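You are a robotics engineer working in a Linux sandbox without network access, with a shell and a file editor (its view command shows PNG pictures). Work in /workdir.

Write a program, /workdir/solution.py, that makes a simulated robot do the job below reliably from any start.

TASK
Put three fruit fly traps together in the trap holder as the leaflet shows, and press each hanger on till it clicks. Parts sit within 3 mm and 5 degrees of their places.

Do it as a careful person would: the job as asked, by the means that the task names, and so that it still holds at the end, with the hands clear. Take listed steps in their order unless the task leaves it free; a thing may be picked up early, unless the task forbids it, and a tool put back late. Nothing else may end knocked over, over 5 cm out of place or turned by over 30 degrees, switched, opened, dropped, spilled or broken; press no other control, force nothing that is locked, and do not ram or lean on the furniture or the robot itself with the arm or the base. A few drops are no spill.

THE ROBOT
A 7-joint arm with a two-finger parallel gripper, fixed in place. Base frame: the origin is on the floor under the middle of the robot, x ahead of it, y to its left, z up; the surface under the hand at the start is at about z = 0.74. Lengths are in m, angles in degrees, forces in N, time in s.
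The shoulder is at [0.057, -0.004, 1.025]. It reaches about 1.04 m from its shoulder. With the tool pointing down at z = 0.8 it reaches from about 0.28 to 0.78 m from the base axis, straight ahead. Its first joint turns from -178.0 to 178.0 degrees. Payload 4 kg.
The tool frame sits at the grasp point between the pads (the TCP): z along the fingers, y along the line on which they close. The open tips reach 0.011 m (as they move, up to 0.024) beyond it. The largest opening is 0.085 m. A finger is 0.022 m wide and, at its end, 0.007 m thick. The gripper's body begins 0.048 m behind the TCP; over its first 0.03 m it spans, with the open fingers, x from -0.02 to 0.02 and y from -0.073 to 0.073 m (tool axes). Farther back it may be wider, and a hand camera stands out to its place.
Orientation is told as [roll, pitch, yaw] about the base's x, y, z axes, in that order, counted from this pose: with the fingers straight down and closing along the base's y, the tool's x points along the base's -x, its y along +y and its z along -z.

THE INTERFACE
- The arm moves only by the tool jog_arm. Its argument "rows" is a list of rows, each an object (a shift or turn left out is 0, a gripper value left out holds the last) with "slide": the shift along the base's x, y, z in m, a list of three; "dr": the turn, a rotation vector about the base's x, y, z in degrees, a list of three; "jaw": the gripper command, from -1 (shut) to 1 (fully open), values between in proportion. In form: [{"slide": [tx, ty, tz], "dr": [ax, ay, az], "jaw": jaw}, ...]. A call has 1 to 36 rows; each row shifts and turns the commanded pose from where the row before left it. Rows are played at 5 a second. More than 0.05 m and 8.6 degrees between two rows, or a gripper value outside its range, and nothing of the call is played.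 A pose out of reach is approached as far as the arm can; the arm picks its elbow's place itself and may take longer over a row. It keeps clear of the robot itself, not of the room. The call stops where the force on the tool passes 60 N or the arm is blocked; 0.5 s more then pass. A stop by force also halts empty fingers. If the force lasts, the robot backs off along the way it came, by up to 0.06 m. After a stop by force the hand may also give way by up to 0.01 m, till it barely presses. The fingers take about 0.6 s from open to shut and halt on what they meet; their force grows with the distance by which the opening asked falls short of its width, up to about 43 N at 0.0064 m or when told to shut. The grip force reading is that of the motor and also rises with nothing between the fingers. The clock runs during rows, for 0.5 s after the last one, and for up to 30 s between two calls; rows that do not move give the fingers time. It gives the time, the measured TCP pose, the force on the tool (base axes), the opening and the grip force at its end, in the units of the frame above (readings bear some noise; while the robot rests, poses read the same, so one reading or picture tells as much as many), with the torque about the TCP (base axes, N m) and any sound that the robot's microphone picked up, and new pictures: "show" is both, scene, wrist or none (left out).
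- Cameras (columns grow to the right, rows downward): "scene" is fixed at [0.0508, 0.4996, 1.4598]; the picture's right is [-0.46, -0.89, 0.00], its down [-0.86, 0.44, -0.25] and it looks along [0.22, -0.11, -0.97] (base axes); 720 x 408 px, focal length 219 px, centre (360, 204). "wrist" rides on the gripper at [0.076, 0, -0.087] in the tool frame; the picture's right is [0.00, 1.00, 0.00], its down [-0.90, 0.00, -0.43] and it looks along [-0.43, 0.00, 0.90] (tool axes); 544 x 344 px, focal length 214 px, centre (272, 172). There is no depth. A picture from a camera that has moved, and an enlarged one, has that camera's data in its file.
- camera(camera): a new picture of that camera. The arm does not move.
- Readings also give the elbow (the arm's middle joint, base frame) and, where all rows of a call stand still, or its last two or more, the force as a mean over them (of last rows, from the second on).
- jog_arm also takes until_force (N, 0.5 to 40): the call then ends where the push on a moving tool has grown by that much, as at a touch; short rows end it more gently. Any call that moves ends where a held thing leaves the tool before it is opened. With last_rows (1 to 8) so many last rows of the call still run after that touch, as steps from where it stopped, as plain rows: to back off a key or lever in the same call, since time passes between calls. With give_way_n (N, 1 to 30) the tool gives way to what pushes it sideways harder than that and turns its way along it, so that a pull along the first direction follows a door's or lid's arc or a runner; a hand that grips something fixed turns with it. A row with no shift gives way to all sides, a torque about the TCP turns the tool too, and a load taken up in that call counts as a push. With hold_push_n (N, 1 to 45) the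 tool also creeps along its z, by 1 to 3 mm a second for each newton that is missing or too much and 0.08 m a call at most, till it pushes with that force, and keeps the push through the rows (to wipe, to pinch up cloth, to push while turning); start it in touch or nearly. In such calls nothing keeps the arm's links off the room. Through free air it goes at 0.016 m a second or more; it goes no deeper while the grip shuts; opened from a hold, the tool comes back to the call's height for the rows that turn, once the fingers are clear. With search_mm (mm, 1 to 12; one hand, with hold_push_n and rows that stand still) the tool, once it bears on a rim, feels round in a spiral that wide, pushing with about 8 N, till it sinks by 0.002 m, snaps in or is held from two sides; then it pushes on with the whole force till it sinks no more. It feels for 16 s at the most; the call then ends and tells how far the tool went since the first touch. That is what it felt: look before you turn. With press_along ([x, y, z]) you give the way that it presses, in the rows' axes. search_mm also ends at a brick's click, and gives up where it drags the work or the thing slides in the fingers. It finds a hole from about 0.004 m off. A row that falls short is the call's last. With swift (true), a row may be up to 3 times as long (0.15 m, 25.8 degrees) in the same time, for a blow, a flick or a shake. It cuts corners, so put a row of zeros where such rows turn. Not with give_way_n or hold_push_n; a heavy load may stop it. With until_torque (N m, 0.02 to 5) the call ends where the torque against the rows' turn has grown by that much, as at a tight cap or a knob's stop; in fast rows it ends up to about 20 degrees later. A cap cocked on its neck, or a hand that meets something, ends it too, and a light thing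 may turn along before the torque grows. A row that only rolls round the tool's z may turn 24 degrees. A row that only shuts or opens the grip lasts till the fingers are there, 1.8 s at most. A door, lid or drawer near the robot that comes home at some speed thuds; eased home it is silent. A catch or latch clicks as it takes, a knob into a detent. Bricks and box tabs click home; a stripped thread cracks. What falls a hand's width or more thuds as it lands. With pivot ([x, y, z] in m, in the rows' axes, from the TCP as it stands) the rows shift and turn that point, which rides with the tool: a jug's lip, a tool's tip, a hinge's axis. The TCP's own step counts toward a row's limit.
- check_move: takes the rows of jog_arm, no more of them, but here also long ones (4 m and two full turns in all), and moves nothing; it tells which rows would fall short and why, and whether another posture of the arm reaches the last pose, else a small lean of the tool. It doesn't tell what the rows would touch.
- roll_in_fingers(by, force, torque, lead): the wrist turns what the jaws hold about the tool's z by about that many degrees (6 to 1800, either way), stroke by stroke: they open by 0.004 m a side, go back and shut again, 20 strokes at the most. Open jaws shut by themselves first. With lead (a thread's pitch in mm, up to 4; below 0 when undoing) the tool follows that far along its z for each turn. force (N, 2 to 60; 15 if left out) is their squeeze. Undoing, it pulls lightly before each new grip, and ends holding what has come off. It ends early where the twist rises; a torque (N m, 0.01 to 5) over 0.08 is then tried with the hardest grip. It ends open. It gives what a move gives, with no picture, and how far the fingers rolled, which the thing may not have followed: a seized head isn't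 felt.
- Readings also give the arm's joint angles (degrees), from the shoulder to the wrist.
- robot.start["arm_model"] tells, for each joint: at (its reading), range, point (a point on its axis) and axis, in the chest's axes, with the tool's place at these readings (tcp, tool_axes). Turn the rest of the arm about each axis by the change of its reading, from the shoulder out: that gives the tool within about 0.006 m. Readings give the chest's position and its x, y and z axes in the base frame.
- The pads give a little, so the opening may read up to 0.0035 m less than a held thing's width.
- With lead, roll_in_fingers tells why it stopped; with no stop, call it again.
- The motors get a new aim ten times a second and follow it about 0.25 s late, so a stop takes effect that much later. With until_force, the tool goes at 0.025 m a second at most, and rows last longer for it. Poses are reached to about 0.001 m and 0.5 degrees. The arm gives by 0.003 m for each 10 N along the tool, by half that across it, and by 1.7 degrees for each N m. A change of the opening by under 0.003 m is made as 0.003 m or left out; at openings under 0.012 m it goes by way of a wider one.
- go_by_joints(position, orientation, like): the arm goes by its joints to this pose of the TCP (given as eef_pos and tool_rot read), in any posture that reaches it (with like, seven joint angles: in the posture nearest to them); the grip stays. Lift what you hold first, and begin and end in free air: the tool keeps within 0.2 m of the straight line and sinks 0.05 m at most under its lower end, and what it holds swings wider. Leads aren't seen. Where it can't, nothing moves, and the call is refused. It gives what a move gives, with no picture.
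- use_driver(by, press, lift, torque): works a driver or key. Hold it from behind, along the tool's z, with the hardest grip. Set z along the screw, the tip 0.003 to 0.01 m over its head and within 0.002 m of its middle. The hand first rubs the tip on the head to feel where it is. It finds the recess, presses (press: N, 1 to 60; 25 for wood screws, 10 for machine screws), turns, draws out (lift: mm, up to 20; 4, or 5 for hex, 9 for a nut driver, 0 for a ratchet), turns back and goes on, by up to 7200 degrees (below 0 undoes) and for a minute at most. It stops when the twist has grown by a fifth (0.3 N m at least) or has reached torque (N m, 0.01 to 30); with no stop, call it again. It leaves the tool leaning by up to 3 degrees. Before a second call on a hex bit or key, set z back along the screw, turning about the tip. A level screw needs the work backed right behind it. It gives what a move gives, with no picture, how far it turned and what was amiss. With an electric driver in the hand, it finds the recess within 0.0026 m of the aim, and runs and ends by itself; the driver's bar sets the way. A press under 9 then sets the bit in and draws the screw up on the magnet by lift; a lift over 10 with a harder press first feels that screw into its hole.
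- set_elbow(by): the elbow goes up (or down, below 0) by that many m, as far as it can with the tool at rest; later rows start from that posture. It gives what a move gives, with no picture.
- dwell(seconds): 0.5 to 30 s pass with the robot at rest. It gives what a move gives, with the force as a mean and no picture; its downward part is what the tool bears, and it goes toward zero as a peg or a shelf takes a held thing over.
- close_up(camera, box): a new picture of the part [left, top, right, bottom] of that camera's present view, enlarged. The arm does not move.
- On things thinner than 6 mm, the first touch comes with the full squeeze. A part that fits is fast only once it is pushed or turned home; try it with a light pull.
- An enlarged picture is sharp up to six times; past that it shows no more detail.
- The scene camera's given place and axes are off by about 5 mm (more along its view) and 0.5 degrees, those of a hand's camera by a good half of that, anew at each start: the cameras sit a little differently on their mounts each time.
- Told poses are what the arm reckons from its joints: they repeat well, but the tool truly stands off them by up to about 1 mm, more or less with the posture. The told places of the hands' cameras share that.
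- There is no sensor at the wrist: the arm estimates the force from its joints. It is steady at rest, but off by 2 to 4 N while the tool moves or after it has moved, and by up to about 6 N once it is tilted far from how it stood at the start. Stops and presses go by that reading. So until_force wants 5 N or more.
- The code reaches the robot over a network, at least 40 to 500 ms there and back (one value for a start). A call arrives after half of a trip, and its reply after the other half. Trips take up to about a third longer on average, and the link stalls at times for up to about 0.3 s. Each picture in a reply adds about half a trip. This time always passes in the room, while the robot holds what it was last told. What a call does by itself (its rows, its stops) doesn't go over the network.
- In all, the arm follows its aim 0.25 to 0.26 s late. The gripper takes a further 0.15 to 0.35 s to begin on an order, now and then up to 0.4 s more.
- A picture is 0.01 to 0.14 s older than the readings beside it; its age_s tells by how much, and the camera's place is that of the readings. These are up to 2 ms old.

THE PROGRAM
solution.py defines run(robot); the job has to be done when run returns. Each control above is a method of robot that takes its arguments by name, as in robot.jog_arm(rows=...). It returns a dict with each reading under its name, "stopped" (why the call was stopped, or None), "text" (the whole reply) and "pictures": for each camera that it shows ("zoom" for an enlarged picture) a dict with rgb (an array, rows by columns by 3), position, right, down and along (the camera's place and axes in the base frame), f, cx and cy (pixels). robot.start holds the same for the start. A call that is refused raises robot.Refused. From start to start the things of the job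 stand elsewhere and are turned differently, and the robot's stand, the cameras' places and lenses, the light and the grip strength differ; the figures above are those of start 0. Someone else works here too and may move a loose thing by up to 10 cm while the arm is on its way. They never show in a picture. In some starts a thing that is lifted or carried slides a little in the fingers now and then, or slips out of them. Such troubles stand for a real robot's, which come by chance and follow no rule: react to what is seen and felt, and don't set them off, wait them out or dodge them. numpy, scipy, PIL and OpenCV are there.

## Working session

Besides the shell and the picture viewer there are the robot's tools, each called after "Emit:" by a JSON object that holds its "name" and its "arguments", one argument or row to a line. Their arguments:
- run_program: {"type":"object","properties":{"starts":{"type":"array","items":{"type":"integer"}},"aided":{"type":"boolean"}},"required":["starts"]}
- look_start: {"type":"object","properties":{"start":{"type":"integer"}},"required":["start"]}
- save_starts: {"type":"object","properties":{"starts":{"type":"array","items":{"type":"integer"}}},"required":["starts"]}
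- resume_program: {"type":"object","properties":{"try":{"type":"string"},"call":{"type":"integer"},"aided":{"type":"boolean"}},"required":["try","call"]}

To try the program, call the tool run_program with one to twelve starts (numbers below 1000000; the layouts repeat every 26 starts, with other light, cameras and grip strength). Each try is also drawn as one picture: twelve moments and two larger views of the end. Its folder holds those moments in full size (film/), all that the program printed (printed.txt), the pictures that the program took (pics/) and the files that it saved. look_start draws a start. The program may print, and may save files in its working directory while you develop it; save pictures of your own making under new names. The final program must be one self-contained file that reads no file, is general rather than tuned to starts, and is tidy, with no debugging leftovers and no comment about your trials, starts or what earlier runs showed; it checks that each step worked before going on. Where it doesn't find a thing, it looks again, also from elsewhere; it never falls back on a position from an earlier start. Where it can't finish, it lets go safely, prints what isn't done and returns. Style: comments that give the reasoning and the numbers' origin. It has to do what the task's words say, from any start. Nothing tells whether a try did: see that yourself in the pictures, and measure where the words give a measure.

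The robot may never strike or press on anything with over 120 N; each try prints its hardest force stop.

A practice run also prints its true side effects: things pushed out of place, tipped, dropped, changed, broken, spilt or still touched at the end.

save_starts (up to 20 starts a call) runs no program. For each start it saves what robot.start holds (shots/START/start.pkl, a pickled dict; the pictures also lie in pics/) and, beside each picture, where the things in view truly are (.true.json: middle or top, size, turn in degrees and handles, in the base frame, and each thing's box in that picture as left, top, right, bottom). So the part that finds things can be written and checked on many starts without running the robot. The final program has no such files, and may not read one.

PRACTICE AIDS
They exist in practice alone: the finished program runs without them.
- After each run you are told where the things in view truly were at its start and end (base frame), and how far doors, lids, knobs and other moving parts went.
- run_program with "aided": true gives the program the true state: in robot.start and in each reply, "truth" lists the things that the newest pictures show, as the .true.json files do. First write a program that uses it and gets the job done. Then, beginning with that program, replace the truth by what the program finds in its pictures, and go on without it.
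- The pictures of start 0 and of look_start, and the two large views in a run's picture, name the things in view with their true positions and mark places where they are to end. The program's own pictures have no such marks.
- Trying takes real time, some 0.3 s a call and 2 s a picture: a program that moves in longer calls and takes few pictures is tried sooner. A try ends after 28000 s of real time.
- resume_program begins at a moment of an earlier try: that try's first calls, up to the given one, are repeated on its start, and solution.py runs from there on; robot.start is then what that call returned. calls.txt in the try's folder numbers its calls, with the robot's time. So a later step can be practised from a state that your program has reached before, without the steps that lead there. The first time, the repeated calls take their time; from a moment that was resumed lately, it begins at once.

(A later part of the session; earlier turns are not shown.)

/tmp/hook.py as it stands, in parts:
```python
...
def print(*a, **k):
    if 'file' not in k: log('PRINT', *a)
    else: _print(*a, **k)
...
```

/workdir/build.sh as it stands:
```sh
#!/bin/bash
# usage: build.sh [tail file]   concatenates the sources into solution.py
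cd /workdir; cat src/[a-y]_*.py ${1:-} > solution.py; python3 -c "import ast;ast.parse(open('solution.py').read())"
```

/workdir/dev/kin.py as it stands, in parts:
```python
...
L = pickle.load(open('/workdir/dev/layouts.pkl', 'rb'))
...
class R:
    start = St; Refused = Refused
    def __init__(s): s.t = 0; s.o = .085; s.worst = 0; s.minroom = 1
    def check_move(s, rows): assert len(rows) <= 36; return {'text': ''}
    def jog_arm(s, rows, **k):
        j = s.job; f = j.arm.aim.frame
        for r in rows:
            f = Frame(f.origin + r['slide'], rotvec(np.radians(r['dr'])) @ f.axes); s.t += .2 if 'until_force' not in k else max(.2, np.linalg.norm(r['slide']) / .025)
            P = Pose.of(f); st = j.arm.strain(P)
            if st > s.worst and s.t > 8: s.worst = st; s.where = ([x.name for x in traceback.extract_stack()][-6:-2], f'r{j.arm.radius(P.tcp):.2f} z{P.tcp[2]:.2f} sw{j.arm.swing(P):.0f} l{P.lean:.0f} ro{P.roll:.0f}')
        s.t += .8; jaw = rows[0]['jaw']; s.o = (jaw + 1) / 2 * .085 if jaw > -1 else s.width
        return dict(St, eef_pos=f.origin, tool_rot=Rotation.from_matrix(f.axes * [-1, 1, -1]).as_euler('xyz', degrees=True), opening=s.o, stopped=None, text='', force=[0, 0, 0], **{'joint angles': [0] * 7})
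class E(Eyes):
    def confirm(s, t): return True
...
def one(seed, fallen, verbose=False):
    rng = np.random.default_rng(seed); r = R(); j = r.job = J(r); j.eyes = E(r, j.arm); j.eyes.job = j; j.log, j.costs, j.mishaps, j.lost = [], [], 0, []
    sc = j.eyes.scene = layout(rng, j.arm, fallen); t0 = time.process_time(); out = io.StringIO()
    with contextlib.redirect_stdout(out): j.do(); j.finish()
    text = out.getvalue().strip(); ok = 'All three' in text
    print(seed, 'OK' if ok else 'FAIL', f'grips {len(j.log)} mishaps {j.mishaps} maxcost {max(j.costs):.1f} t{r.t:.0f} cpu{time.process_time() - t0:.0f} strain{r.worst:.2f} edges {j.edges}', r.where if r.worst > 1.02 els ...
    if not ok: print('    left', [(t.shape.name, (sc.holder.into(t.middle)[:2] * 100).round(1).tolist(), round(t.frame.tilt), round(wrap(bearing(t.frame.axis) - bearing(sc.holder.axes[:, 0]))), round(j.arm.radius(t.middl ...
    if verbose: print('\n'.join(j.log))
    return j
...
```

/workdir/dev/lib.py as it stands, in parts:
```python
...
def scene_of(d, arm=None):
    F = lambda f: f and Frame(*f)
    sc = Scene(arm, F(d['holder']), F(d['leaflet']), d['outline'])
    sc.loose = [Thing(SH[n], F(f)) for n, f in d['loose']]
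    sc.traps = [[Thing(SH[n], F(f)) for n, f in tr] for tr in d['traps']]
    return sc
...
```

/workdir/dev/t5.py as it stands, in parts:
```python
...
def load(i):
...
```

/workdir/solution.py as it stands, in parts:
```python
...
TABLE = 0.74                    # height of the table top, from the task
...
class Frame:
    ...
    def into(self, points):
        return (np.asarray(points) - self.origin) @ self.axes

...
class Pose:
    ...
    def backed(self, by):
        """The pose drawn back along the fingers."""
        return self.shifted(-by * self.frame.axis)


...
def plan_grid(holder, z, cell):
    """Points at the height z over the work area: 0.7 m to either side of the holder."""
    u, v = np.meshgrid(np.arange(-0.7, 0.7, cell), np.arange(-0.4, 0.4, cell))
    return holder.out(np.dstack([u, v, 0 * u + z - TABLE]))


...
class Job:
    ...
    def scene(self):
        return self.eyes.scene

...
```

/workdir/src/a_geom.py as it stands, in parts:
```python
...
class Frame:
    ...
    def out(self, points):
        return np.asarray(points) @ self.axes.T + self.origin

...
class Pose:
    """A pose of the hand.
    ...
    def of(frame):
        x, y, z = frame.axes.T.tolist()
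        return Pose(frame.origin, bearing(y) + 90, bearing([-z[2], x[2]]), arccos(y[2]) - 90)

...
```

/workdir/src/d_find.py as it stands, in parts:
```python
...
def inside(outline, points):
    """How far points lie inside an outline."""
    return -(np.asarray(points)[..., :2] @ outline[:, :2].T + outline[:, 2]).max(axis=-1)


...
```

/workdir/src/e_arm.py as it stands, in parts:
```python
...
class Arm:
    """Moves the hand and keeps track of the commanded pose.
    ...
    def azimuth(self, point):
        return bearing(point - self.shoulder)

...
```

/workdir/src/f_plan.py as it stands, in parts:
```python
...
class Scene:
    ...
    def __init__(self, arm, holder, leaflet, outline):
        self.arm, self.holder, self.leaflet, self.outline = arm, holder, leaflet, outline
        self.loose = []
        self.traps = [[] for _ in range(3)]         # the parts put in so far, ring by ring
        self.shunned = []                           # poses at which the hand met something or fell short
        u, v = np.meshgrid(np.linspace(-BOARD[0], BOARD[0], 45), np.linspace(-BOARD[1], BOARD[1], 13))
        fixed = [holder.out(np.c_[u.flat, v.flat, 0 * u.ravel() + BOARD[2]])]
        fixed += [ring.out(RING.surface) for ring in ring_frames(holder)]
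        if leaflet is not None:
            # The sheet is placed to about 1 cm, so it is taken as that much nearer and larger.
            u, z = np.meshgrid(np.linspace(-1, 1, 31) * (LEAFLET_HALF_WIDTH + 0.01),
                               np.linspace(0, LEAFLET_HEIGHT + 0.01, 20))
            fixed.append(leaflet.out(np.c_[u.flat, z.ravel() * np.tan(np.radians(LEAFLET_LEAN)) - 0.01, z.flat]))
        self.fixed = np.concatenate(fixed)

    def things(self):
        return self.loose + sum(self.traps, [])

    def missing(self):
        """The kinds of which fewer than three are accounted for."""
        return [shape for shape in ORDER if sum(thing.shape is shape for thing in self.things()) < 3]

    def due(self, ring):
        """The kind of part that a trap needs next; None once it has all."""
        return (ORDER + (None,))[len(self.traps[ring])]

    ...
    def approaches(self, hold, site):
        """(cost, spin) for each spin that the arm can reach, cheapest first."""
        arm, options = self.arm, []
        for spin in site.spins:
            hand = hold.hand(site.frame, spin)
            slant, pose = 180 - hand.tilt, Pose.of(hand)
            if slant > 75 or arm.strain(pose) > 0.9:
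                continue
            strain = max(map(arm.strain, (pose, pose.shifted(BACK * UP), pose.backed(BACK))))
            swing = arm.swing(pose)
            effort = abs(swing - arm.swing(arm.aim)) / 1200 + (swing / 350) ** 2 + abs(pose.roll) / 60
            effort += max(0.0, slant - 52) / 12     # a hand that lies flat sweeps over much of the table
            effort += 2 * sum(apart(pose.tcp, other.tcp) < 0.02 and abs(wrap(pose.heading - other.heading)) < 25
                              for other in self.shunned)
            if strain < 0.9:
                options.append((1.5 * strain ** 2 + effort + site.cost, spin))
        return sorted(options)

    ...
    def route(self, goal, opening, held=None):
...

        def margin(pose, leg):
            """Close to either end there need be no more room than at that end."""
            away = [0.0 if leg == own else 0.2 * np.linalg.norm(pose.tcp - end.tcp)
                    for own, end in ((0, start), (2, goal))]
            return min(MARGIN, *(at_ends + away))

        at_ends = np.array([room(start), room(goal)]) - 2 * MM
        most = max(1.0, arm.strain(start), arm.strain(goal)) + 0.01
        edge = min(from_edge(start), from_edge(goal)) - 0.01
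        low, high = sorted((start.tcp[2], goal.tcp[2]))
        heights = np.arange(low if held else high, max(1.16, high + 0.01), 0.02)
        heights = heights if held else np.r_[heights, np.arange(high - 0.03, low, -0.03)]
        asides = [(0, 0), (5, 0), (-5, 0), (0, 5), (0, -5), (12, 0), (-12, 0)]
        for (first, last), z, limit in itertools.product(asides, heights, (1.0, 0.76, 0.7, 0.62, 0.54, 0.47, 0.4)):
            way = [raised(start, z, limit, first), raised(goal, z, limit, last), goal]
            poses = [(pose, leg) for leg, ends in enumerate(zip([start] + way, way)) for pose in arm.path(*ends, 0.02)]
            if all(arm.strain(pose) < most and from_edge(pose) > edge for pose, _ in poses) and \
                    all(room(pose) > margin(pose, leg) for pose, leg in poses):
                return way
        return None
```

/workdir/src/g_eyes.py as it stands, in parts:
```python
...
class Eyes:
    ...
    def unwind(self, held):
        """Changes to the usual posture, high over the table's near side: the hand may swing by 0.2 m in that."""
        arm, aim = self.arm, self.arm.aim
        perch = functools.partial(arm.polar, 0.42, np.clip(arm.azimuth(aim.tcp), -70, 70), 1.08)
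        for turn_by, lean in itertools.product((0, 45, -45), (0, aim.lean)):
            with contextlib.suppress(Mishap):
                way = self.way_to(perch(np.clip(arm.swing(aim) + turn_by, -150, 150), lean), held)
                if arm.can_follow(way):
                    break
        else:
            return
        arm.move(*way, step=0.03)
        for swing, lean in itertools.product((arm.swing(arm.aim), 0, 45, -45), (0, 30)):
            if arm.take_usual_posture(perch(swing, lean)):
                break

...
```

```bash
cd /workdir && cat src/b_shapes.py && cat dev/lib.py && cat dev/hook.py
```

```text
# ---------------------------------------------------------------- the parts

class Shape:
    """A turned part.  Its own frame has the origin in the middle of its foot, z up.

    profile: (radius, height) corners in mm, round the section, outside first;
    hidden:  corners that show no edge worth fitting;
    bulk:    (radius, from, to) cylinders in mm that enclose it, for clearances;
    bands:   (width, from, to) in mm of the straight stretches by which it can be gripped, the best first;
    tilts:   the tilts of its axis at which it can rest on a table;
    clear:   its far edges show through it.
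    """
    GRID = 5000                 # cells a metre of the section's bitmap

    def __init__(self, name, profile, bulk, bands=(), tilts=(), hidden=(), clear=False):
        self.name, self.hidden, self.clear = name, hidden, clear
        self.profile, self.bulk, self.bands = (np.array(table, float) * MM for table in (profile, bulk, bands))
        self.radius, self.height = self.bulk[:, 0].max(), self.bulk[:, 2].max()
        self.short = self.height < 0.07         # it fits between the jaws lengthwise
        radii, lows, highs = self.bulk.T
        self.middle = np.average((lows + highs) / 2, weights=radii ** 2 * (highs - lows)) * UP
        # For each way to rest, the tilt and the height of the foot's middle above the table.
        self.rests = [(tilt, (self.profile @ level(tilt - 90)[:2]).max()) for tilt in tilts]
        size = (self.profile.max(axis=0) * self.GRID).astype(int) + 4
        section = np.zeros(size[::-1], np.uint8)
        corners = np.round((self.profile * self.GRID + [0, 1]) * 16).astype(np.int32)
        cv2.fillPoly(section, [corners], 1, shift=4)
        self.section = cv2.erode(section, np.ones((3, 3), np.uint8)) > 0

    def surface(self):
        """Points on it, so close together that no finger fits between them."""
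        rings = [point for a, b in zip(self.profile, self.profile[1:])
                 for point in np.linspace(a, b, int(np.linalg.norm(b - a) / (11 * MM)) + 1, endpoint=False)]
        return np.concatenate([self.circle(r, z, 8 * MM)[0] for r, z in rings + [self.profile[-1]] if r > 0])

    @staticmethod
    def circle(radius, height, spacing):
        a = np.linspace(0, 2 * np.pi, max(12, int(2 * np.pi * radius / spacing)), endpoint=False)
        cos, sin = np.cos(a), np.sin(a)
        return np.c_[radius * cos, radius * sin, height + 0 * a], np.c_[-sin, cos, 0 * a]

    def contours(self, eye, spacing):
        """(points, tangents) of the corner circles and of the walls' outlines."""
        lines = [self.circle(r, z, spacing) for i, (r, z) in enumerate(self.profile)
                 if r > 0 and i not in self.hidden]
        for (r0, z0), (r1, z1) in zip(self.profile, self.profile[1:]):
            if r0 == 0 or z1 - z0 < 3 * MM:
                continue
            grazing = (r0 + (eye[2] - z0) * (r1 - r0) / (z1 - z0)) / max(np.hypot(*eye[:2]), 1e-6)
            if abs(grazing) >= 1:
                continue
            count = int((z1 - z0) / spacing) + 1
            for side in (-1, 1):
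                outward = level(bearing(eye) + side * np.degrees(np.arccos(grazing)))
                run = outward * (r1 - r0) + UP * (z1 - z0)
                points = outward * r0 + UP * z0 + (np.arange(count)[:, None] + 0.5) / count * run
                lines.append((points, np.tile(unit(run), (count, 1))))
        return lines

    def edges(self, eye, spacing=1.5 * MM):
        """Points and tangents of the edges that can be seen from eye (own frame)."""
        points, tangents = (np.concatenate(column) for column in zip(*self.contours(eye, spacing)))
        if self.clear:
            return points, tangents
        steps = np.r_[np.arange(0.8, 10, 0.7), np.arange(10, 2.2 * self.radius / MM, 1.5)] * MM
        rays = points[:, None] + steps[None, :, None] * unit(eye - points)[:, None]
        rows = np.clip(np.round(rays[..., 2] * self.GRID + 1).astype(int), 0, self.section.shape[0] - 1)
        columns = np.minimum(np.round(np.hypot(rays[..., 0], rays[..., 1]) * self.GRID).astype(int),
                             self.section.shape[1] - 1)
        seen = ~self.section[rows, columns].any(axis=1)
        return points[seen], tangents[seen]

    def convex_pieces(self):
        """Point sets whose convex hulls together make up the part's silhouette."""
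        top = int(np.argmax(self.profile[:, 1]))
        rings = [self.circle(r, z, 5 * MM)[0] for r, z in self.profile[:top + 1]]
        return [np.r_[a, b] for a, b in zip(rings, rings[1:])]

    def distance(self, points):
        """Distance of points (own frame) from the enclosing cylinders."""
        across, along = np.hypot(points[..., 0], points[..., 1]), points[..., 2]
        return np.min([np.hypot(np.maximum(across - r, 0), np.maximum(np.maximum(low - along, along - high), 0))
                       for r, low, high in self.bulk], axis=0)


class HangerShape(Shape):
    """The hanger's cap with its eye, a wire ring in the part's xz plane."""
    EYE_HEIGHT, EYE_RADIUS, WIRE = 26 * MM, 7 * MM, 2.2 * MM

    def __init__(self, *arguments, middle, **options):
        super().__init__(*arguments, **options)
        self.middle = middle * MM * UP      # given in mm, since the eye fills little of its bulk

    def surface(self):
        """With the eye turned any way."""
        eye = [self.circle(r * MM, z * MM, 8 * MM)[0] for r, z in ((9, 26), (6, 33), (2, 35))]
        return np.concatenate([super().surface] + eye)

    def wire(self, spacing):
        ring, along = self.circle(self.EYE_RADIUS, 0, spacing)
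        return ring[:, [0, 2, 1]] + self.EYE_HEIGHT * UP, along[:, [0, 2, 1]]

    def contours(self, eye, spacing):
        middle, along = self.wire(spacing)
        across = unit(np.cross(along, eye - middle))
        points = np.r_[middle + self.WIRE * across, middle - self.WIRE * across]
        # Seen nearly edge on, one half of the ring hides the other's outline.
        sight = unit(eye - points)
        gaps = np.linalg.norm(np.cross(self.wire(0.5 * MM)[0][None] - points[:, None], sight[:, None]), axis=2)
        free = gaps.min(axis=1) > 0.9 * self.WIRE
        return super().contours(eye, spacing) + [(points[free], np.r_[along, along][free])]

    def convex_pieces(self):
        middle, _ = self.wire(3 * MM)
        ball = unit(np.array([v for v in itertools.product((-1, 0, 1), repeat=3) if any(v)])) * self.WIRE
        return super().convex_pieces() + [np.r_[a + ball, b + ball] for a, b in zip(middle, np.roll(middle, 1, 0))]


# Profiles measured in enlarged wrist pictures, to about 0.3 mm.
BOWL = Shape('bowl', [(0, 0), (29.3, 0), (30, 11), (39, 36), (45.5, 36), (45.5, 48), (43.7, 48), (41.7, 46),
                      (41.7, 39), (36.5, 39), (27, 4), (15, 4), (9, 46), (5, 46), (5, 127), (3.5, 129), (0, 129)],
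             bulk=[(33, 0, 20), (45.5, 20, 48), (5, 48, 129)], bands=[(10, 95, 127)], tilts=(0, 66.5),
             hidden=(2, 3, 6))
CAGE = Shape('cage', [(5.7, 0), (21, 0), (21, 23), (19, 23), (17.7, 21.7), (17.7, 4), (5.7, 4)],
             bulk=[(21, 0, 23)], bands=[(42, 0, 23)], tilts=(0, 90, 180))
PLUG = Shape('plug', [(6.1, 0), (15, 0), (16.5, 1.5), (16.5, 30.5), (15, 32), (7.8, 32), (6.1, 30.5)],
             bulk=[(16.5, 0, 32)], bands=[(33, 1, 31)], tilts=(0, 90))
DOME = Shape('dome', [(41, 0), (41, 42.5), (33, 54), (12.5, 61.5), (12.5, 79), (5.8, 79)],
             bulk=[(41, 0, 46), (35, 46, 54), (25, 54, 61), (12.5, 61, 79)], bands=[(25, 62, 79), (82, 8, 34)],
             tilts=(0, 90, 127, 180), hidden=(2,), clear=True)
HANGER = HangerShape('hanger', [(5.5, 0), (11.5, 0), (11.5, 16), (9.2, 18), (0, 18), (0, 12), (5.5, 12)],
                     bulk=[(11.5, 0, 18), (9, 18, 35)], bands=[(23, 0, 16)], tilts=(0, 90, 113), middle=10.5)
# The eye alone, in the hanger's frame; the cap's top only serves to hide its foot.
EYE = HangerShape('eye', [(0, 15.5), (11.5, 15.5), (9.2, 18), (0, 18)], bulk=[(9, 18, 35)], hidden=(1, 2), middle=26)
# A ring of the holder, with heights above the table; only its flat top is fitted.
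RING = Shape('ring', [(39, 21), (39, 23), (33.9, 23)], bulk=[(39, 0, 23)], hidden=(0,), clear=True)
# The top 30 mm of a bowl's stem, in the bowl's frame.
STEM = Shape('stem', [(5, 99), (5, 127), (3.5, 129), (0, 129), (0, 99)], bulk=[(5, 99, 129)], hidden=(0,))
RING_PITCH = 0.125
BOARD = np.array([0.175, 0.048, 0.012])     # half length, half width, thickness
# The leaflet is an A3 sheet on a stand, leaning back.
LEAFLET_HALF_WIDTH, LEAFLET_HEIGHT, LEAFLET_LEAN = 0.21, 0.265, 25.0

ORDER = (BOWL, CAGE, PLUG, DOME, HANGER)    # the leaflet's steps 2 to 6
# Height of each part's foot above the bowl's foot in the finished trap: the cage
# sits on the cone, the plug on the cage's floor, the dome on the bowl's ledge
# and the hanger on the dome's neck.
SEAT = {BOWL: 0.0, CAGE: 46 * MM, PLUG: 50 * MM, DOME: 39 * MM, HANGER: 118 * MM}
# The stem's top meets the palm, or the cage's rim the tips, unless these two are gripped by their
# top 8 mm only.  So they are gripped deeper and left to slide down the stem by this much at most.
SLIDE = {CAGE: 5 * MM, PLUG: 5 * MM}
# A hanger is stood up from this high, so that the corners of the slanting pads can cover most of its short cap.
STAND_GAP = {HANGER: 4 * MM}


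# ---------------------------------------------------------------- the hand

FULL_OPENING = 0.085
BOXES_IN_VIEW = 11              # the fingers' boxes and the palm come before the camera


def tip_reach(opening):
    """How far the tips stand beyond the TCP: they swing on 57 mm links (11 mm open, 24 mm shut)."""
    return np.sqrt(0.0572 ** 2 - (opening / 2 - 0.0055) ** 2) - 0.0326


@functools.lru_cache(maxsize=64)
def hand_boxes(opening):
    """The hand as (low, high) boxes in the tool frame, from its data and a side view."""
    tip, pad = tip_reach(opening), opening / 2
    finger = [((-0.011, pad, tip - 0.008), (0.011, pad + 0.008, tip)),
              ((-0.011, pad, tip - 0.038), (0.011, pad + 0.014, tip - 0.008)),
              ((-0.016, pad, tip - 0.046), (0.016, pad + 0.018, tip - 0.038)),
              ((-0.020, max(pad - 0.005, 0.004), tip - 0.070), (0.020, pad + 0.036, tip - 0.046)),
              ((-0.020, 0.0, -0.105), (0.020, 0.071, tip - 0.070))]
    mirrored = [((a[0], -b[1], a[2]), (b[0], -a[1], b[2])) for a, b in finger]
    body = [((-0.020, -0.030, -0.105), (0.020, 0.030, -0.048)),     # palm
            ((-0.038, -0.038, -0.20), (0.038, 0.038, -0.105)),      # the gripper's motor
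            ((-0.050, -0.050, -0.36), (0.050, 0.050, -0.20)),       # wrist
            ((0.062, -0.014, -0.120), (0.097, 0.014, -0.086)),      # camera
            ((-0.055, -0.018, -0.124), (-0.03, 0.018, -0.086)),     # block opposite the camera
            ((0.03, -0.048, -0.172), (0.078, 0.048, -0.138))]       # sensor bar behind the camera
    return np.array(finger + mirrored + body)
import sys, pickle, re, glob, numpy as np
import os; sys.path.insert(0, os.environ.get('SOL', '/workdir'))
import solution as S
from solution import *
np.set_printoptions(precision=2, suppress=True, linewidth=200)
SH = {s.name: s for s in ORDER}
def views(run):
    d = pickle.load(open(f'/workdir/runs/{run}/V.pkl', 'rb'))
    return {v[4]: v for v in d['views']}, d
def mk(v, blur=0, noise=0, mount=None):
    p = dict(v[0])
    if blur:
        k = p['f'] / 214
        p['rgb'] = cv2.GaussianBlur(np.asarray(p['rgb']), (0, 0), blur)
    if noise: p['rgb'] = np.clip(p['rgb'] + np.random.default_rng(0).normal(0, noise, p['rgb'].shape), 0, 255).astype(np.uint8)
    return View(p, v[1], v[2] if mount is None else mount)
def lines(run, pat):
    return [l for l in open(f'/workdir/runs/{run}/log.txt') if re.search(pat, l)]
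def vnum(l): return int(re.search(r' v(\d+)', l).group(1))
def scene_of(d, arm=None):
    F = lambda f: f and Frame(*f)
    sc = Scene(arm, F(d['holder']), F(d['leaflet']), d['outline'])
    sc.loose = [Thing(SH[n], F(f)) for n, f in d['loose']]
    sc.traps = [[Thing(SH[n], F(f)) for n, f in tr] for tr in d['traps']]
    return sc
RUNS16 = [f'016_start{s}' for s in (1, 2, 3, 4, 5, 7, 8, 9, 10, 11, 12, 26)]


# ======== development hooks (never in the final file)
import pickle, time, traceback, sys, io, zlib
from PIL import Image
np.set_printoptions(precision=1, suppress=True, linewidth=200)
LOG = open('log.txt', 'w'); DBG = {'n': 0, 'job': None, 'views': [], 'k': 0, 'inject': None}
P_DROP, P_HARD, P_SKEW = DEV_SETTINGS
def log(*a):
    j = DBG['job']; print(f"[{j.arm.reply['time_s']:.0f}]" if j else '', *a, file=LOG, flush=True)
_print = print
def print(*a, **k):
    if 'file' not in k: log('PRINT', *a)
    else: _print(*a, **k)
def truth_err(shape, frame):
    T = [t for t in DBG.get('truth', []) if shape.name.replace('stem', 'bowl') in t['name']]
    if not T: return ''
    mid = frame.out([0, 0, shape.height / 2]); t = min(T, key=lambda t: np.linalg.norm(mid - t['centre']))
    return f"err{(mid - t['centre']) * 1e3} tilt {frame.tilt:.1f}/{t['tilt']}" + (f" yaw {bearing(frame.axes[:, 0]):.1f}/{t['yaw']}" if shape is HANGER else '')
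def draw(view, fits):
    im = view.rgb.copy()
    for s, f in fits:
        p, _ = view.edges_of(s, f, 2.5 * MM)
        for x, y in np.round(view.project(f.out(p))).astype(int): im[y:y + 1, x:x + 1] = (255, 0, 255)
    Image.fromarray(im).save(f"o{view.n:03d}.jpg", quality=92)
_View = View.__init__
def vinit(self, picture, opening=None, mount=None):
    _View(self, picture, opening, mount); DBG['n'] += 1; self.n = DBG['n']; self.fits = []
    DBG['views'].append(({k: picture[k] for k in ('rgb', 'position', 'right', 'down', 'along', 'f', 'cx', 'cy')}, opening, mount, DBG.get('truth'), self.n))
View.__init__ = vinit
_refine = refine
def refine(views, shape, frame, *a, **k):
    f, found = _refine(views, shape, frame, *a, **k)
    who = sys._getframe(1).f_code.co_name; view = views[0]
    if who in ('admit', 'fit', 'confirm'):
        log(f'  v{view.n} {who} {shape.name} found {found:.2f} moved{(f.origin - frame.origin) * 1e3}', truth_err(shape, f)); draw(view, [(shape, f)])
    elif who == '<genexpr>' and sys._getframe(2).f_code.co_name == 'measure_stem': log(f'  v{view.n} stem found {found:.2f} moved{(f.origin - frame.origin) * 1e3}', truth_err(shape, f)); draw(view, [(shape, f)])
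    elif who == '<genexpr>' and sys._getframe(2).f_code.co_name == 'gauge': DBG['gauge'] = DBG.get('gauge', [])[-1:] + [(view, found)]
    return f, found
_gauge = Job.gauge
def gauge(self):
    f0 = self.held.frame; DBG['gauge'] = []
    try: _gauge(self)
    finally:
        if DBG.get('gauge') and self.holding():
            view = DBG['gauge'][0][0]; f = self.held.frame; s = self.held.shape
            log(f"  v{view.n} gauge {s.name} found {[round(g[1], 2) for g in DBG['gauge']]} moved{(f.origin - f0.origin) * 1e3} {np.degrees(np.arccos(min(1, f.axis @ f0.axis))):.1f}deg o{self.arm.opening * 1e3:.1f} g{self.arm.reply['grip_force']}", truth_err(s, view.tool @ f)); draw(view, [(s, view.tool @ f)])
Job.gauge = gauge
_identify = Eyes.identify
def identify(self, view, shape, *a, **k):
    t, q = _identify(self, view, shape, *a, **k); f = t.frame
    if view.f > 230 or q > .3 and DBG.get('verbose'): log(f'  v{view.n} identify {shape.name} q{q:.2f} at{self.scene.holder.into(t.middle)[:2] * 100}', truth_err(shape, f))
    if view.f > 230: draw(view, [(shape, f)])
    return t, q
Eyes.identify = identify
_confirm = Eyes.confirm
def confirm(self, t):
    f0 = t.frame; ok = _confirm(self, t)
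    log(f'  confirm {t.shape.name} {ok} moved{(t.frame.origin - f0.origin) * 1e3}', truth_err(t.shape, t.frame)); return ok
Eyes.confirm = confirm
_measure_eye = Eyes.measure_eye
def measure_eye(self, frame):
    f = _measure_eye(self, frame); view = View(*DBG['views'][-1][:3]); DBG['views'].pop(); DBG['n'] -= 1; view.n -= 1
    log(f'  v{view.n} EYE before {bearing(frame.axes[:, 0]):.1f}', truth_err(HANGER, f)); draw(view, [(EYE, f)]); return f
Eyes.measure_eye = measure_eye
_locate = locate
def locate(views, colours, shape, place):
    t0 = time.process_time(); fits = _locate(views, colours, shape, place); f, q = best_of(fits); sc = DBG['job'].scene
    log(f'  v{views[0].n}-{views[-1].n} LOCATE {shape.name} place{place * 1e3} q{q:.2f} at{sc.holder.into(f.out(shape.middle)) * 100} ok{sc.possible(Thing(shape, f))}', truth_err(shape, f), f'cpu{time.process_time() - t0:.0f}')
    for v in views: draw(v, [(shape, f)])
    pickle.dump((shape.name, place, [v.n for v in views], dump_scene(sc)), open(f'L{views[0].n:03d}.pkl', 'wb'))
    return fits
def dump_scene(sc):
    F = lambda f: f and (f.origin, f.axes)
    return dict(holder=F(sc.holder), leaflet=F(sc.leaflet), outline=sc.outline, loose=[(t.shape.name, F(t.frame)) for t in sc.loose], traps=[[(t.shape.name, F(t.frame)) for t in tr] for tr in sc.traps])
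_survey = Eyes.survey
def survey(self):
    log(f"#{DBG['k']} survey"); _survey(self)
    log(f"#{DBG['k']} surveyed; missing", [s.name for s in self.scene.missing()]); pickle.dump(dump_scene(self.scene), open(f"S{DBG['k']:03d}.pkl", 'wb'))
Eyes.survey = survey
class Spy:
    def __init__(self, robot): self.r = robot; self.start = robot.start; self.Refused = robot.Refused
    def __getattr__(self, name):
        def call(**kw):
            inj, j = DBG['inject'], DBG['job']
            if time.time() - DBG['t0'] > 3000: raise RuntimeError('real time cap')
            if name == 'jog_arm' and inj and j.held and 'until_force' not in kw:
                who = [f.name for f in traceback.extract_stack()]; n = len(kw['rows'])
                if inj[0] == 'hard' and 'fit' in who and 'travel' not in who: inj = ('rows', int(inj[1] * (n - 3)))
                if inj[0] == 'rows':
                    if inj[1] < n:
                        rows = [dict(r) for r in kw['rows'][:inj[1] + 4]]; rows[inj[1]]['jaw'] = min(1, 2 * (j.plan.hold.width + .012) / .085 - 1)
                        self.r.jog_arm(rows=rows); out = self.r.jog_arm(rows=[{'jaw': j.arm.jaw}] * 4); DBG['k'] += 2
                        out['stopped'] = 'the held thing left the tool (injected)'; DBG['inject'] = None
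                        log(f"  #{DBG['k']} INJECTED DROP at{j.scene.holder.into(out['eef_pos']) * 100}"); return out
                    DBG['inject'] = ('rows', inj[1] - n)
            out = getattr(self.r, name)(**kw); DBG['k'] += 1
            if out.get('pictures') and 'truth' in out: DBG['truth'] = out['truth']
            if name == 'jog_arm' and (out['stopped'] or 'reach' in out['text'] or 'heard' in out):
                log(f"  #{DBG['k']} n{len(kw['rows'])} stop={str(out['stopped'])[:60]} at{j.scene.holder.into(out['eef_pos']) * 100 if j.scene else ''} F{np.array(out['force'])} o{out['opening'] * 1e3:.1f}", out.get('heard', ''))
                if out['stopped'] or 'reach' in out['text']: print(DBG['k'], out['text'][:2500], file=open('texts.txt', 'a'))
            if name == 'check_move' and 'would fall short' in out['text']: log('  CHECK', out['text'][-200:])
            if name == 'go_by_joints': log('  JOINTS', out['stopped'], out['joint angles'])
            return out
        return call
def traced(cls, name, show):
    f = getattr(cls, name)
    def g(self, *a, **k):
        log(f"#{DBG.get('k')} {name}", show(self, *a))
        return f(self, *a, **k)
    setattr(cls, name, g)
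def pl(j, t, P):
    h = P.hold; r = DBG['rng']; DBG['inject'] = None
    if r.random() < P_DROP and P.source is not P.target: DBG['inject'] = ('hard', r.random()) if r.random() < P_HARD and P.target.frame.origin[2] > TABLE + .011 and P.target.frame.tilt < 1 else ('rows', int(r.integers(5, 35)))
    return f"{h.shape.name} at{j.scene.holder.into(t.middle) * 100} tilt{t.frame.tilt:.0f} c{P.cost:.2f} b{h.band} p{h.pitch} tw{h.twist:.0f} pl{h.play * 1e3:.0f} h{h.height * 1e3:.1f} i{h.inset * 1e3:.0f} take(sw{j.arm.swing(P.take):.0f} l{P.take.lean:.0f} r{P.take.roll:.0f}) leave(sw{j.arm.swing(P.leave):.0f} l{P.leave.lean:.0f}) to{j.scene.holder.into(P.target.frame.origin) * 100} tilt{P.target.frame.tilt:.0f}"
traced(Job, 'grip', pl)
traced(Job, 'press_from_above', lambda j, r: r)
traced(Job, 'straighten', lambda j, r: (r, j.fault(r)))
traced(Eyes, 'unwind', lambda e, h: (bool(h), e.arm.reply['joint angles']))
traced(Job, 'free_hand', lambda j: f'holding {j.holding()} o{j.arm.opening * 1e3:.1f}')
_route = Scene.route
def route(self, goal, opening, held=None):
    t0 = time.process_time(); way = _route(self, goal, opening, held)
    if held or way is None: log('  route', way and f'z{way[0].tcp[2]:.2f} r{self.arm.radius(self.arm.aim.tcp):.2f}>{self.arm.radius(way[0].tcp):.2f}>{self.arm.radius(way[1].tcp):.2f}>{self.arm.radius(goal.tcp):.2f} z{goal.tcp[2]:.2f}', f'cpu{time.process_time() - t0:.1f}')
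    return way
Scene.route = route
_placing = Job.placing
def placing(self, target, align=False):
    if P_SKEW and sys._getframe(1).f_code.co_name == 'fit' and DBG['rng'].random() < P_SKEW:
        d = level(DBG['rng'].uniform(0, 360)) * (2.8 if self.held.shape is BOWL else 4) * MM * (self.held.shape is not HANGER)
        target = target.turned(turn('z', 15), target.origin).shifted(d); log('  SKEWED', d * 1e3)
    return _placing(self, target, align)
Job.placing = placing
_press = Job.press
def press(self):
    if P_SKEW and self.held and DBG['rng'].random() < .5: return log('  PRESS SKIPPED')
    z0 = self.arm.pose.tcp[2]; _press(self); log(f'  pressed: clicked {self.arm.catch} sank {(z0 - self.arm.pose.tcp[2]) * 1e3:.1f} F{self.arm.push:.1f}')
Job.press = press
_run, _init = run, Job.__init__
def init(self, robot): _init(self, robot); DBG['job'] = self
Job.__init__ = init
def run(robot):
    t0, c0 = time.time(), time.process_time(); DBG['t0'] = t0
    DBG['rng'] = np.random.default_rng(zlib.crc32(robot.start['pictures']['wrist']['rgb'].tobytes()))
    try: _run(Spy(robot))
    except Exception: log(traceback.format_exc()); _print(traceback.format_exc()[-400:])
    log('end', f'real {time.time() - t0:.0f} cpu {time.process_time() - c0:.0f}')
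    j = DBG['job']
    pickle.dump({'views': DBG['views'], 'tint': j.eyes.tint, 'scene': j.scene and dump_scene(j.scene)}, open('V.pkl', 'wb'))
```

```bash
cd /workdir && head -c 600 runs/033_start21/calls.txt; echo; grep -n "left the tool" runs/033_start*/calls.txt | cut -c1-260; ls runs/034_start21/pics | head -50; cat runs/034_start21/printed.txt | head -40
```

```text
1 0.7 s check_move
2 2.7 s jog_arm
3 2.9 s camera
4 3.1 s check_move
5 5.3 s jog_arm
6 5.5 s camera
7 5.7 s check_move
8 7.9 s jog_arm
9 8.1 s camera
10 8.3 s check_move
11 10.6 s jog_arm
12 10.7 s camera
13 10.9 s check_move
14 13.2 s jog_arm
15 13.3 s camera
16 13.5 s check_move
17 15.8 s jog_arm
18 17.5 s set_elbow
19 17.6 s camera
20 17.8 s check_move
21 22.1 s jog_arm
22 22.2 s close_up
23 22.4 s check_move
24 26.3 s jog_arm
25 26.4 s close_up
26 26.6 s check_move
27 29.5 s jog_arm
28 29.6 s close_up
29 29.8 s check_move
30 33.6 s jog_arm
31 35.3 s set_elbow
32 35.4 s close_up
33 58.4 s c
236_scene.json
236_scene.png
237_scene.json
237_scene.png
238_scene.json
238_scene.png
239_scene.json
239_scene.png
240_scene.json
240_scene.png
241_scene.json
241_scene.png
242_scene.json
242_scene.png
243_scene.json
243_scene.png
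244_scene.json
244_scene.png
245_scene.json
245_scene.png
246_scene.json
246_scene.png
247_scene.json
247_scene.png
248_scene.json
248_scene.png
249_scene.json
249_scene.png
[0.3993, 0.3293, 0.847] [-0.3, 10.1, -126.4] 398.5 0.0 stopped in row 18: the held thing left the tool; the commanded pose is now the measured one
None [(array([22.9, 37.7, 75.7]), 90)] None
None [(array([19.3, 38.4, 75.7]), 90)] None
None [(array([16.1, 38.9, 75.7]), 90)] None
None [(array([13.5, 39.4, 75.7]), 90)] None
None [(array([11.3, 39.7, 75.7]), 90)] None
None [(array([ 9.1, 40.1, 75.7]), 90)] None
None [(array([ 7. , 40.5, 75.7]), 90)] None
None [(array([ 4.9, 40.8, 75.7]), 90)] None
None [(array([ 3.2, 41.1, 75.7]), 90)] None
None [(array([ 1.8, 41.3, 75.6]), 90)] None
None [(array([ 0.9, 41.3, 75.6]), 97)] None
None [(array([-2.3, 39.5, 66.2]), 127)] None
None [] None
None [] None
```

```bash
cd /workdir/dev && export OMP_NUM_THREADS=1 && cat > u24.py <<'E'
from kin import *
from PIL import Image, ImageDraw
r = R(); arm = Arm(r)
im = Image.new('RGB', (1400, 1000), 'white'); D = ImageDraw.Draw(im)
for k, (name, d) in enumerate(L.items()):
    sc = scene_of(d, arm); o = sc.outline
    far = o[o[:, :2] @ arm.shoulder[:2] + o[:, 2] < 0]
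    u, v = np.meshgrid(np.arange(-.85, .85, .005), np.arange(-.7, .45, .005)); P = sc.holder.out(np.dstack([u, v, 0 * u]))
    a = np.full(u.shape + (3,), 255, np.uint8); a[inside(far, P) > -.03] = (200, 255, 200); a[inside(o, P) > 0] = (150, 150, 255)
    a[np.abs(np.linalg.norm((P - arm.shoulder)[..., :2], axis=2) - .73) < .004] = 0; a[np.linalg.norm((P - arm.shoulder)[..., :2], axis=2) < .02] = (255, 0, 0)
    if k < 16: im.paste(Image.fromarray(a[::-1]), (350 * (k % 4), 245 * (k // 4))); D.text((350 * (k % 4), 245 * (k // 4)), f'{name} az{arm.azimuth(sc.holder.origin):.0f}', fill=0)
im.save('../m1.png')
E
python u24.py
```

```text
(no output)
```

View /workdir/m1.png

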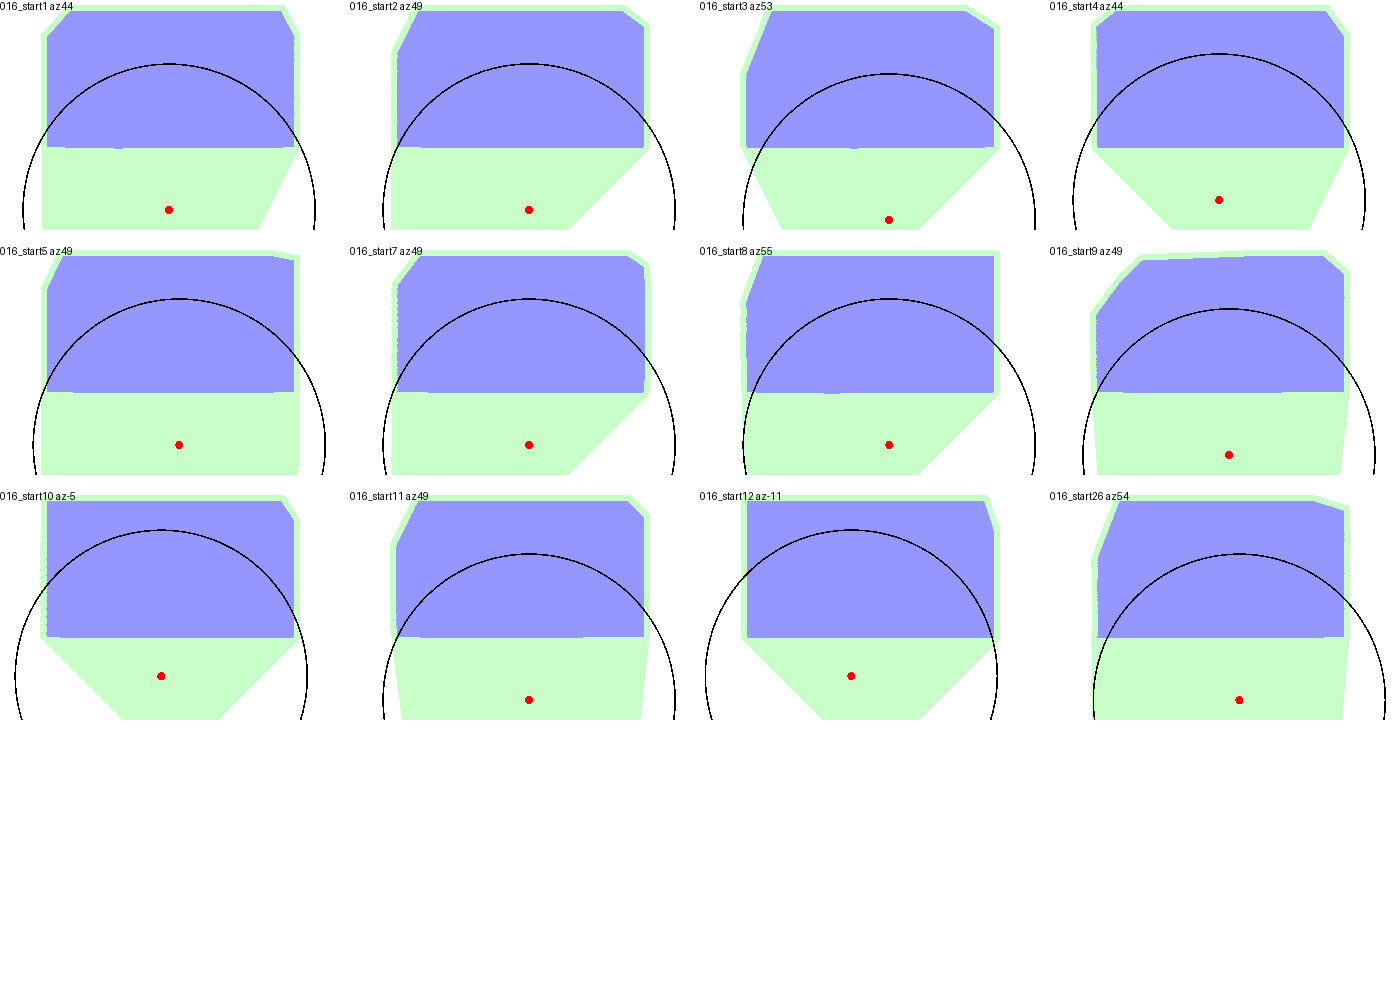

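```bash
cd /workdir && grep -l "no longer" runs/*/printed.txt runs/*/log.txt 2>/dev/null | tr '\n' ' '; echo; grep -h "no longer" runs/*/printed.txt runs/*/log.txt 2>/dev/null | sed 's/^\[[0-9]*\]//' | sort | uniq -c; ls runs | wc -l; ls shots | tr '\n' ' '; python - <<'E'
import json,glob
f=sorted(glob.glob('/workdir/shots/0/**/*.true.json',recursive=True)); print(f)
d=json.load(open(f[0]))
for t in (d if isinstance(d,list) else d.get('things',d)):
    s=json.dumps(t)
    if 'holder' in s or 'leaf' in s or 'sheet' in s: print(s[:600])
E
```

```text
runs/012_start5/printed.txt runs/014_start6/printed.txt runs/033_start13/printed.txt runs/033_start24/printed.txt runs/012_start5/log.txt runs/016_start26/log.txt runs/016_start4/log.txt runs/016_start9/log.txt runs/024_start2/log.txt runs/024_start60/log.txt runs/025_start0/log.txt runs/025_start38/log.txt runs/025_start5/log.txt runs/025_start6/log.txt runs/025_start7/log.txt runs/025_start9/log.txt runs/029_start0/log.txt runs/029_start1/log.txt runs/029_start29/log.txt runs/029_start37/log.txt runs/031_start132/log.txt runs/031_start134/log.txt runs/031_start136/log.txt runs/031_start138/log.txt runs/031_start141/log.txt 
      1     raise Mishap(f'the {shape.name} is no longer where it was')
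      6  PRINT Looking again, since the bowl is no longer where it was.
      3  PRINT Looking again, since the cage is no longer where it was.
      1  PRINT Looking again, since the dome is no longer where it was.
      6  PRINT Looking again, since the hanger is no longer where it was.
      5  PRINT Looking again, since the plug is no longer where it was.
      1 <run_path>.Mishap: the bowl is no longer where it was
      4 Looking again, since the bowl is no longer where it was.
107
0 1 10 104 105 11 12 2 27 28 29 3 30 31 32 33 34 35 36 37 38 4 5 52 53 54 55 56 57 58 59 6 60 61 62 63 64 7 78 79 8 80 81 82 83 84 85 86 87 88 89 9 90 ['/workdir/shots/0/pics/000_scene.true.json', '/workdir/shots/0/pics/000_wrist.true.json']
```

```bash
cd /workdir && cat shots/0/pics/000_scene.true.json | head -c 3000; echo; for r in 012_start5 016_start26 016_start4 016_start9 024_start2 024_start60 025_start0 025_start38 025_start5 025_start6 025_start7 025_start9 029_start0 029_start1 029_start29 029_start37 031_start132 031_start134 031_start136 031_start138 031_start141; do echo "$r: $(grep -h 'no longer' runs/$r/log.txt | sed 's/PRINT Looking again, since the//; s/is no longer where it was.//' | tr '\n' ' ') firstgrip $(grep -m1 -o '^\[[0-9]*\] #[0-9]* grip' runs/$r/log.txt)"; done; cat runs/033_start13/printed.txt runs/033_start24/printed.txt
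```

```text
{"time_s": 0.0, "things": [{"name": "trap bowl", "centre": [0.271, 0.705, 0.804], "size": [0.091, 0.091, 0.129], "yaw": 143.0, "tilt": 0, "foot_top_z": [0.74, 0.869], "box": [251, 212, 282, 241]}, {"name": "lure cage", "centre": [0.509, 0.57, 0.751], "size": [0.042, 0.042, 0.023], "yaw": 173.0, "tilt": 0, "foot_top_z": [0.74, 0.763], "box": [275, 145, 289, 159]}, {"name": "lure plug", "centre": [0.156, 0.415, 0.756], "size": [0.033, 0.033, 0.032], "yaw": -20.0, "tilt": 0, "foot_top_z": [0.74, 0.772], "box": [361, 213, 371, 225]}, {"name": "trap dome", "centre": [0.581, 0.483, 0.779], "size": [0.082, 0.082, 0.079], "yaw": 172.0, "tilt": 0, "foot_top_z": [0.74, 0.819], "box": [283, 111, 308, 137]}, {"name": "trap bowl", "centre": [-0.035, 0.727, 0.804], "size": [0.091, 0.091, 0.129], "yaw": 52.0, "tilt": 0, "foot_top_z": [0.74, 0.869], "box": [282, 308, 316, 345]}, {"name": "lure cage", "centre": [0.294, 0.352, 0.751], "size": [0.042, 0.042, 0.023], "yaw": 175.0, "tilt": 0, "foot_top_z": [0.74, 0.763], "box": [358, 169, 370, 183]}, {"name": "lure plug", "centre": [0.399, 0.692, 0.756], "size": [0.033, 0.033, 0.032], "yaw": -20.0, "tilt": 0, "foot_top_z": [0.74, 0.772], "box": [253, 186, 267, 198]}, {"name": "trap dome", "centre": [0.657, 0.021, 0.779], "size": [0.082, 0.082, 0.079], "yaw": 99.0, "tilt": 0, "foot_top_z": [0.74, 0.819], "box": [385, 48, 407, 76]}, {"name": "trap bowl", "centre": [0.073, 0.618, 0.804], "size": [0.091, 0.091, 0.129], "yaw": -150.0, "tilt": 0, "foot_top_z": [0.74, 0.869], "box": [303, 257, 334, 289]}, {"name": "lure cage", "centre": [0.159, 0.539, 0.751], "size": [0.042, 0.042, 0.023], "yaw": 103.0, "tilt": 0, "foot_top_z": [0.74, 0.763], "box": [324, 228, 338, 242]}, {"name": "lure plug", "centre": [0.411, 0.343, 0.756], "size": [0.033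, 0.033, 0.032], "yaw": -92.0, "tilt": 0, "foot_top_z": [0.74, 0.772], "box": [346, 141, 356, 154]}, {"name": "trap dome", "centre": [0.646, 0.272, 0.779], "size": [0.082, 0.082, 0.079], "yaw": -178.0, "tilt": 0, "foot_top_z": [0.74, 0.819], "box": [329, 75, 351, 102]}, {"name": "trap hanger", "centre": [0.55, 0.134, 0.751], "size": [0.023, 0.023, 0.035], "yaw": -97.0, "tilt": 90, "foot_top_z": [0.74, 0.763], "box": [378, 94, 387, 101]}, {"name": "trap hanger", "centre": [0.223, 0.395, 0.751], "size": [0.023, 0.023, 0.035], "yaw": 77.0, "tilt": 90, "foot_top_z": [0.74, 0.763], "box": [357, 195, 368, 202]}, {"name": "trap hanger", "centre": [0.69, 0.181, 0.751], "size": [0.023, 0.023, 0.035], "yaw": -16.0, "tilt": 90, "foot_top_z": [0.74, 0.763], "box": [353, 70, 360, 81]}]}
012_start5:     raise Mishap(f'the {shape.name} ) <run_path>.Mishap: the bowl is no longer where it was  firstgrip 
016_start26: [329]  plug   firstgrip [56] #25 grip
016_start4: [89]  bowl   firstgrip [134] #44 grip
016_start9: [262]  plug   firstgrip [57] #25 grip
024_start2: [462]  plug   firstgrip [75] #26 grip
024_start60: [379]  cage   firstgrip [121] #34 grip
025_start0: [1104]  hanger   firstgrip [68] #28 grip
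025_start38: [213]  cage   firstgrip [68] #26 grip
025_start5: [392]  plug   firstgrip [76] #25 grip
025_start6: [510]  hanger   firstgrip [88] #28 grip
025_start7: [615]  plug  [1263]  dome   firstgrip [75] #25 grip
025_start9: [197]  cage   firstgrip [66] #25 grip
029_start0: [67]  bowl   firstgrip [118] #64 grip
029_start1: [185]  bowl   firstgrip [75] #36 grip
029_start29: [72]  hanger   firstgrip [147] #67 grip
029_start37: [61]  bowl   firstgrip [108] #59 grip
031_start132: [258]  bowl   firstgrip [76] #37 grip
031_start134: [677]  hanger   firstgrip [93] #41 grip
031_start136: [513]  hanger   firstgrip [94] #47 grip
031_start138: [630]  hanger   firstgrip [89] #42 grip
031_start141: [73]  bowl   firstgrip [121] #64 grip
Looking again, since a free move ended early: stopped in row 10: the held thing left the tool; the commanded pose is now the measured one.
Looking again, since the bowl is no longer where it was.
All three traps are together, and each hanger has clicked.
Looking again, since the bowl is no longer where it was.
All three traps are together, and each hanger has clicked.
```

```bash
cd /workdir && python - <<'E'
import re
p='src/f_plan.py'; s=open(p).read()
s=s.replace("""        self.fixed = np.concatenate(fixed)

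    def things(self):""","""        self.fixed = np.concatenate(fixed)
        grid = plan_grid(holder, TABLE, 0.01)
        along = holder.into(grid[inside(outline, grid) > 0])[:, 0]
        self.ends = along.min(), along.max()        # of the table, along the holder

    def strain(self, pose):
        \"\"\"The arm's strain, with one more limit: the wrist 3 cm past an end of the table, where a wall may be near.\"\"\"
        along = self.holder.into(pose.backed(self.arm.wrist).tcp)[0]
        past = max(self.ends[0] - along, along - self.ends[1])
        return max(self.arm.strain(pose), 1 - (0.03 - past) / 0.05)

    def things(self):""")
s=s.replace("if slant > 75 or arm.strain(pose) > 0.9:","if slant > 75 or self.strain(pose) > 0.9:")
s=s.replace("strain = max(map(arm.strain, (pose,","strain = max(map(self.strain, (pose,")
s=s.replace("most = max(1.0, arm.strain(start), arm.strain(goal)) + 0.01","most = max(1.0, self.strain(start), self.strain(goal)) + 0.01")
s=s.replace("if all(arm.strain(pose) < most and","if all(self.strain(pose) < most and")
open(p,'w').write(s)
p='src/g_eyes.py'; s=open(p).read()
s=s.replace("""        \"\"\"Changes to the usual posture, high over the table's near side: the hand may swing by 0.2 m in that.\"\"\"
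        arm, aim = self.arm, self.arm.aim
        perch = functools.partial(arm.polar, 0.42, np.clip(arm.azimuth(aim.tcp), -70, 70), 1.08)
""","""        \"\"\"Changes to the usual posture, high up and well away from walls and mast: the hand may swing by 0.2 m.\"\"\"
        arm, aim = self.arm, self.arm.aim
        middle = arm.azimuth(self.scene.holder.origin) if self.scene else 0
        azimuth = np.clip(arm.azimuth(aim.tcp), max(middle - 35, -70), min(middle + 35, 70))
        perch = functools.partial(arm.polar, 0.42, azimuth, 1.08)
""")
open(p,'w').write(s)
E
grep -n "strain" src/*.py; ./build.sh; awk 'length>120' solution.py; mkdir -p /tmp/kin /tmp/kin6; cp solution.py /tmp/kin/; cp old/v6/solution.py /tmp/kin6/; cp old/v6/solution.py solution.py
```

```text
src/e_arm.py:77:    def strain(self, pose):
src/f_plan.py:236:    def strain(self, pose):
src/f_plan.py:237:        """The arm's strain, with one more limit: the wrist 3 cm past an end of the table, where a wall may be near."""
src/f_plan.py:240:        return max(self.arm.strain(pose), 1 - (0.03 - past) / 0.05)
src/f_plan.py:345:            if slant > 75 or self.strain(pose) > 0.9:
src/f_plan.py:347:            strain = max(map(self.strain, (pose, pose.shifted(BACK * UP), pose.backed(BACK))))
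src/f_plan.py:353:            if strain < 0.9:
src/f_plan.py:354:                options.append((1.5 * strain ** 2 + effort + site.cost, spin))
src/f_plan.py:441:        most = max(1.0, self.strain(start), self.strain(goal)) + 0.01
src/f_plan.py:450:            if all(self.strain(pose) < most and from_edge(pose) > edge for pose, _ in poses) and \
src/h_job.py:342:        return [pose for pose in beside if self.arm.strain(pose) < 0.9][:1] + [close] * 3
src/h_job.py:415:            if arm.strain(touch.shifted(0.03 * UP)) < 0.9:
```

```bash
cd /workdir/dev && export OMP_NUM_THREADS=1 && python - <<'E'
s=open('kin.py').read()
if 's.past' not in s:
    s=s.replace("s.minroom = 1","s.minroom = 1; s.past = -1; s.ends = None")
    s=s.replace("            P = Pose.of(f); st = j.arm.strain(P)\n","""            P = Pose.of(f); st = j.arm.strain(P)
            if s.ends is None:
                g = plan_grid(j.scene.holder, TABLE, .01); a = j.scene.holder.into(g[inside(j.scene.outline, g) > 0])[:, 0]; s.ends = a.min(), a.max()
            a = j.scene.holder.into(P.backed(j.arm.wrist).tcp)[0]; s.past = max(s.past, s.ends[0] - a, a - s.ends[1])
""")
    s=s.replace("strain{r.worst:.2f} edges {j.edges}'","strain{r.worst:.2f} past{r.past * 100:.0f} edge{min(j.edges or [99])}'")
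    open('kin.py','w').write(s)
E
(SOL=/tmp/kin timeout 560 python kin.py 100 24 0.1 > /tmp/k_new.txt 2>&1 &) ; SOL=/tmp/kin6 timeout 560 python kin.py 100 24 0.1 > /tmp/k_old.txt 2>&1; sleep 5; echo OLD; cut -c1-220 /tmp/k_old.txt; echo NEW; cut -c1-220 /tmp/k_new.txt
```

```text
OLD
100 OK grips 22 mishaps 0 maxcost 2.7 t641 cpu50 strain0.77 past-11 edge17  
101 OK grips 22 mishaps 0 maxcost 2.3 t646 cpu72 strain0.98 past-7 edge17  
102 OK grips 20 mishaps 0 maxcost 1.9 t589 cpu42 strain1.01 past-1 edge17  
103 OK grips 21 mishaps 0 maxcost 2.3 t613 cpu45 strain0.46 past-6 edge17  
104 OK grips 21 mishaps 0 maxcost 3.1 t624 cpu60 strain0.93 past1 edge16  
105 OK grips 19 mishaps 0 maxcost 1.6 t564 cpu35 strain0.52 past-8 edge17  
106 OK grips 20 mishaps 0 maxcost 2.1 t590 cpu53 strain0.74 past-6 edge17  
107 OK grips 23 mishaps 0 maxcost 2.2 t675 cpu179 strain0.61 past-10 edge15  
NEW
100 OK grips 22 mishaps 0 maxcost 2.7 t641 cpu56 strain0.77 past-11 edge17  
101 OK grips 22 mishaps 0 maxcost 2.3 t646 cpu75 strain0.98 past-7 edge17  
102 OK grips 20 mishaps 0 maxcost 1.9 t589 cpu46 strain1.01 past-10 edge17  
103 OK grips 21 mishaps 0 maxcost 2.3 t613 cpu54 strain0.46 past-6 edge17  
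104 OK grips 21 mishaps 0 maxcost 3.1 t624 cpu64 strain0.93 past-5 edge16  
105 OK grips 19 mishaps 0 maxcost 1.6 t564 cpu37 strain0.52 past-8 edge17  
106 OK grips 20 mishaps 0 maxcost 2.1 t590 cpu58 strain0.74 past-6 edge17  
```

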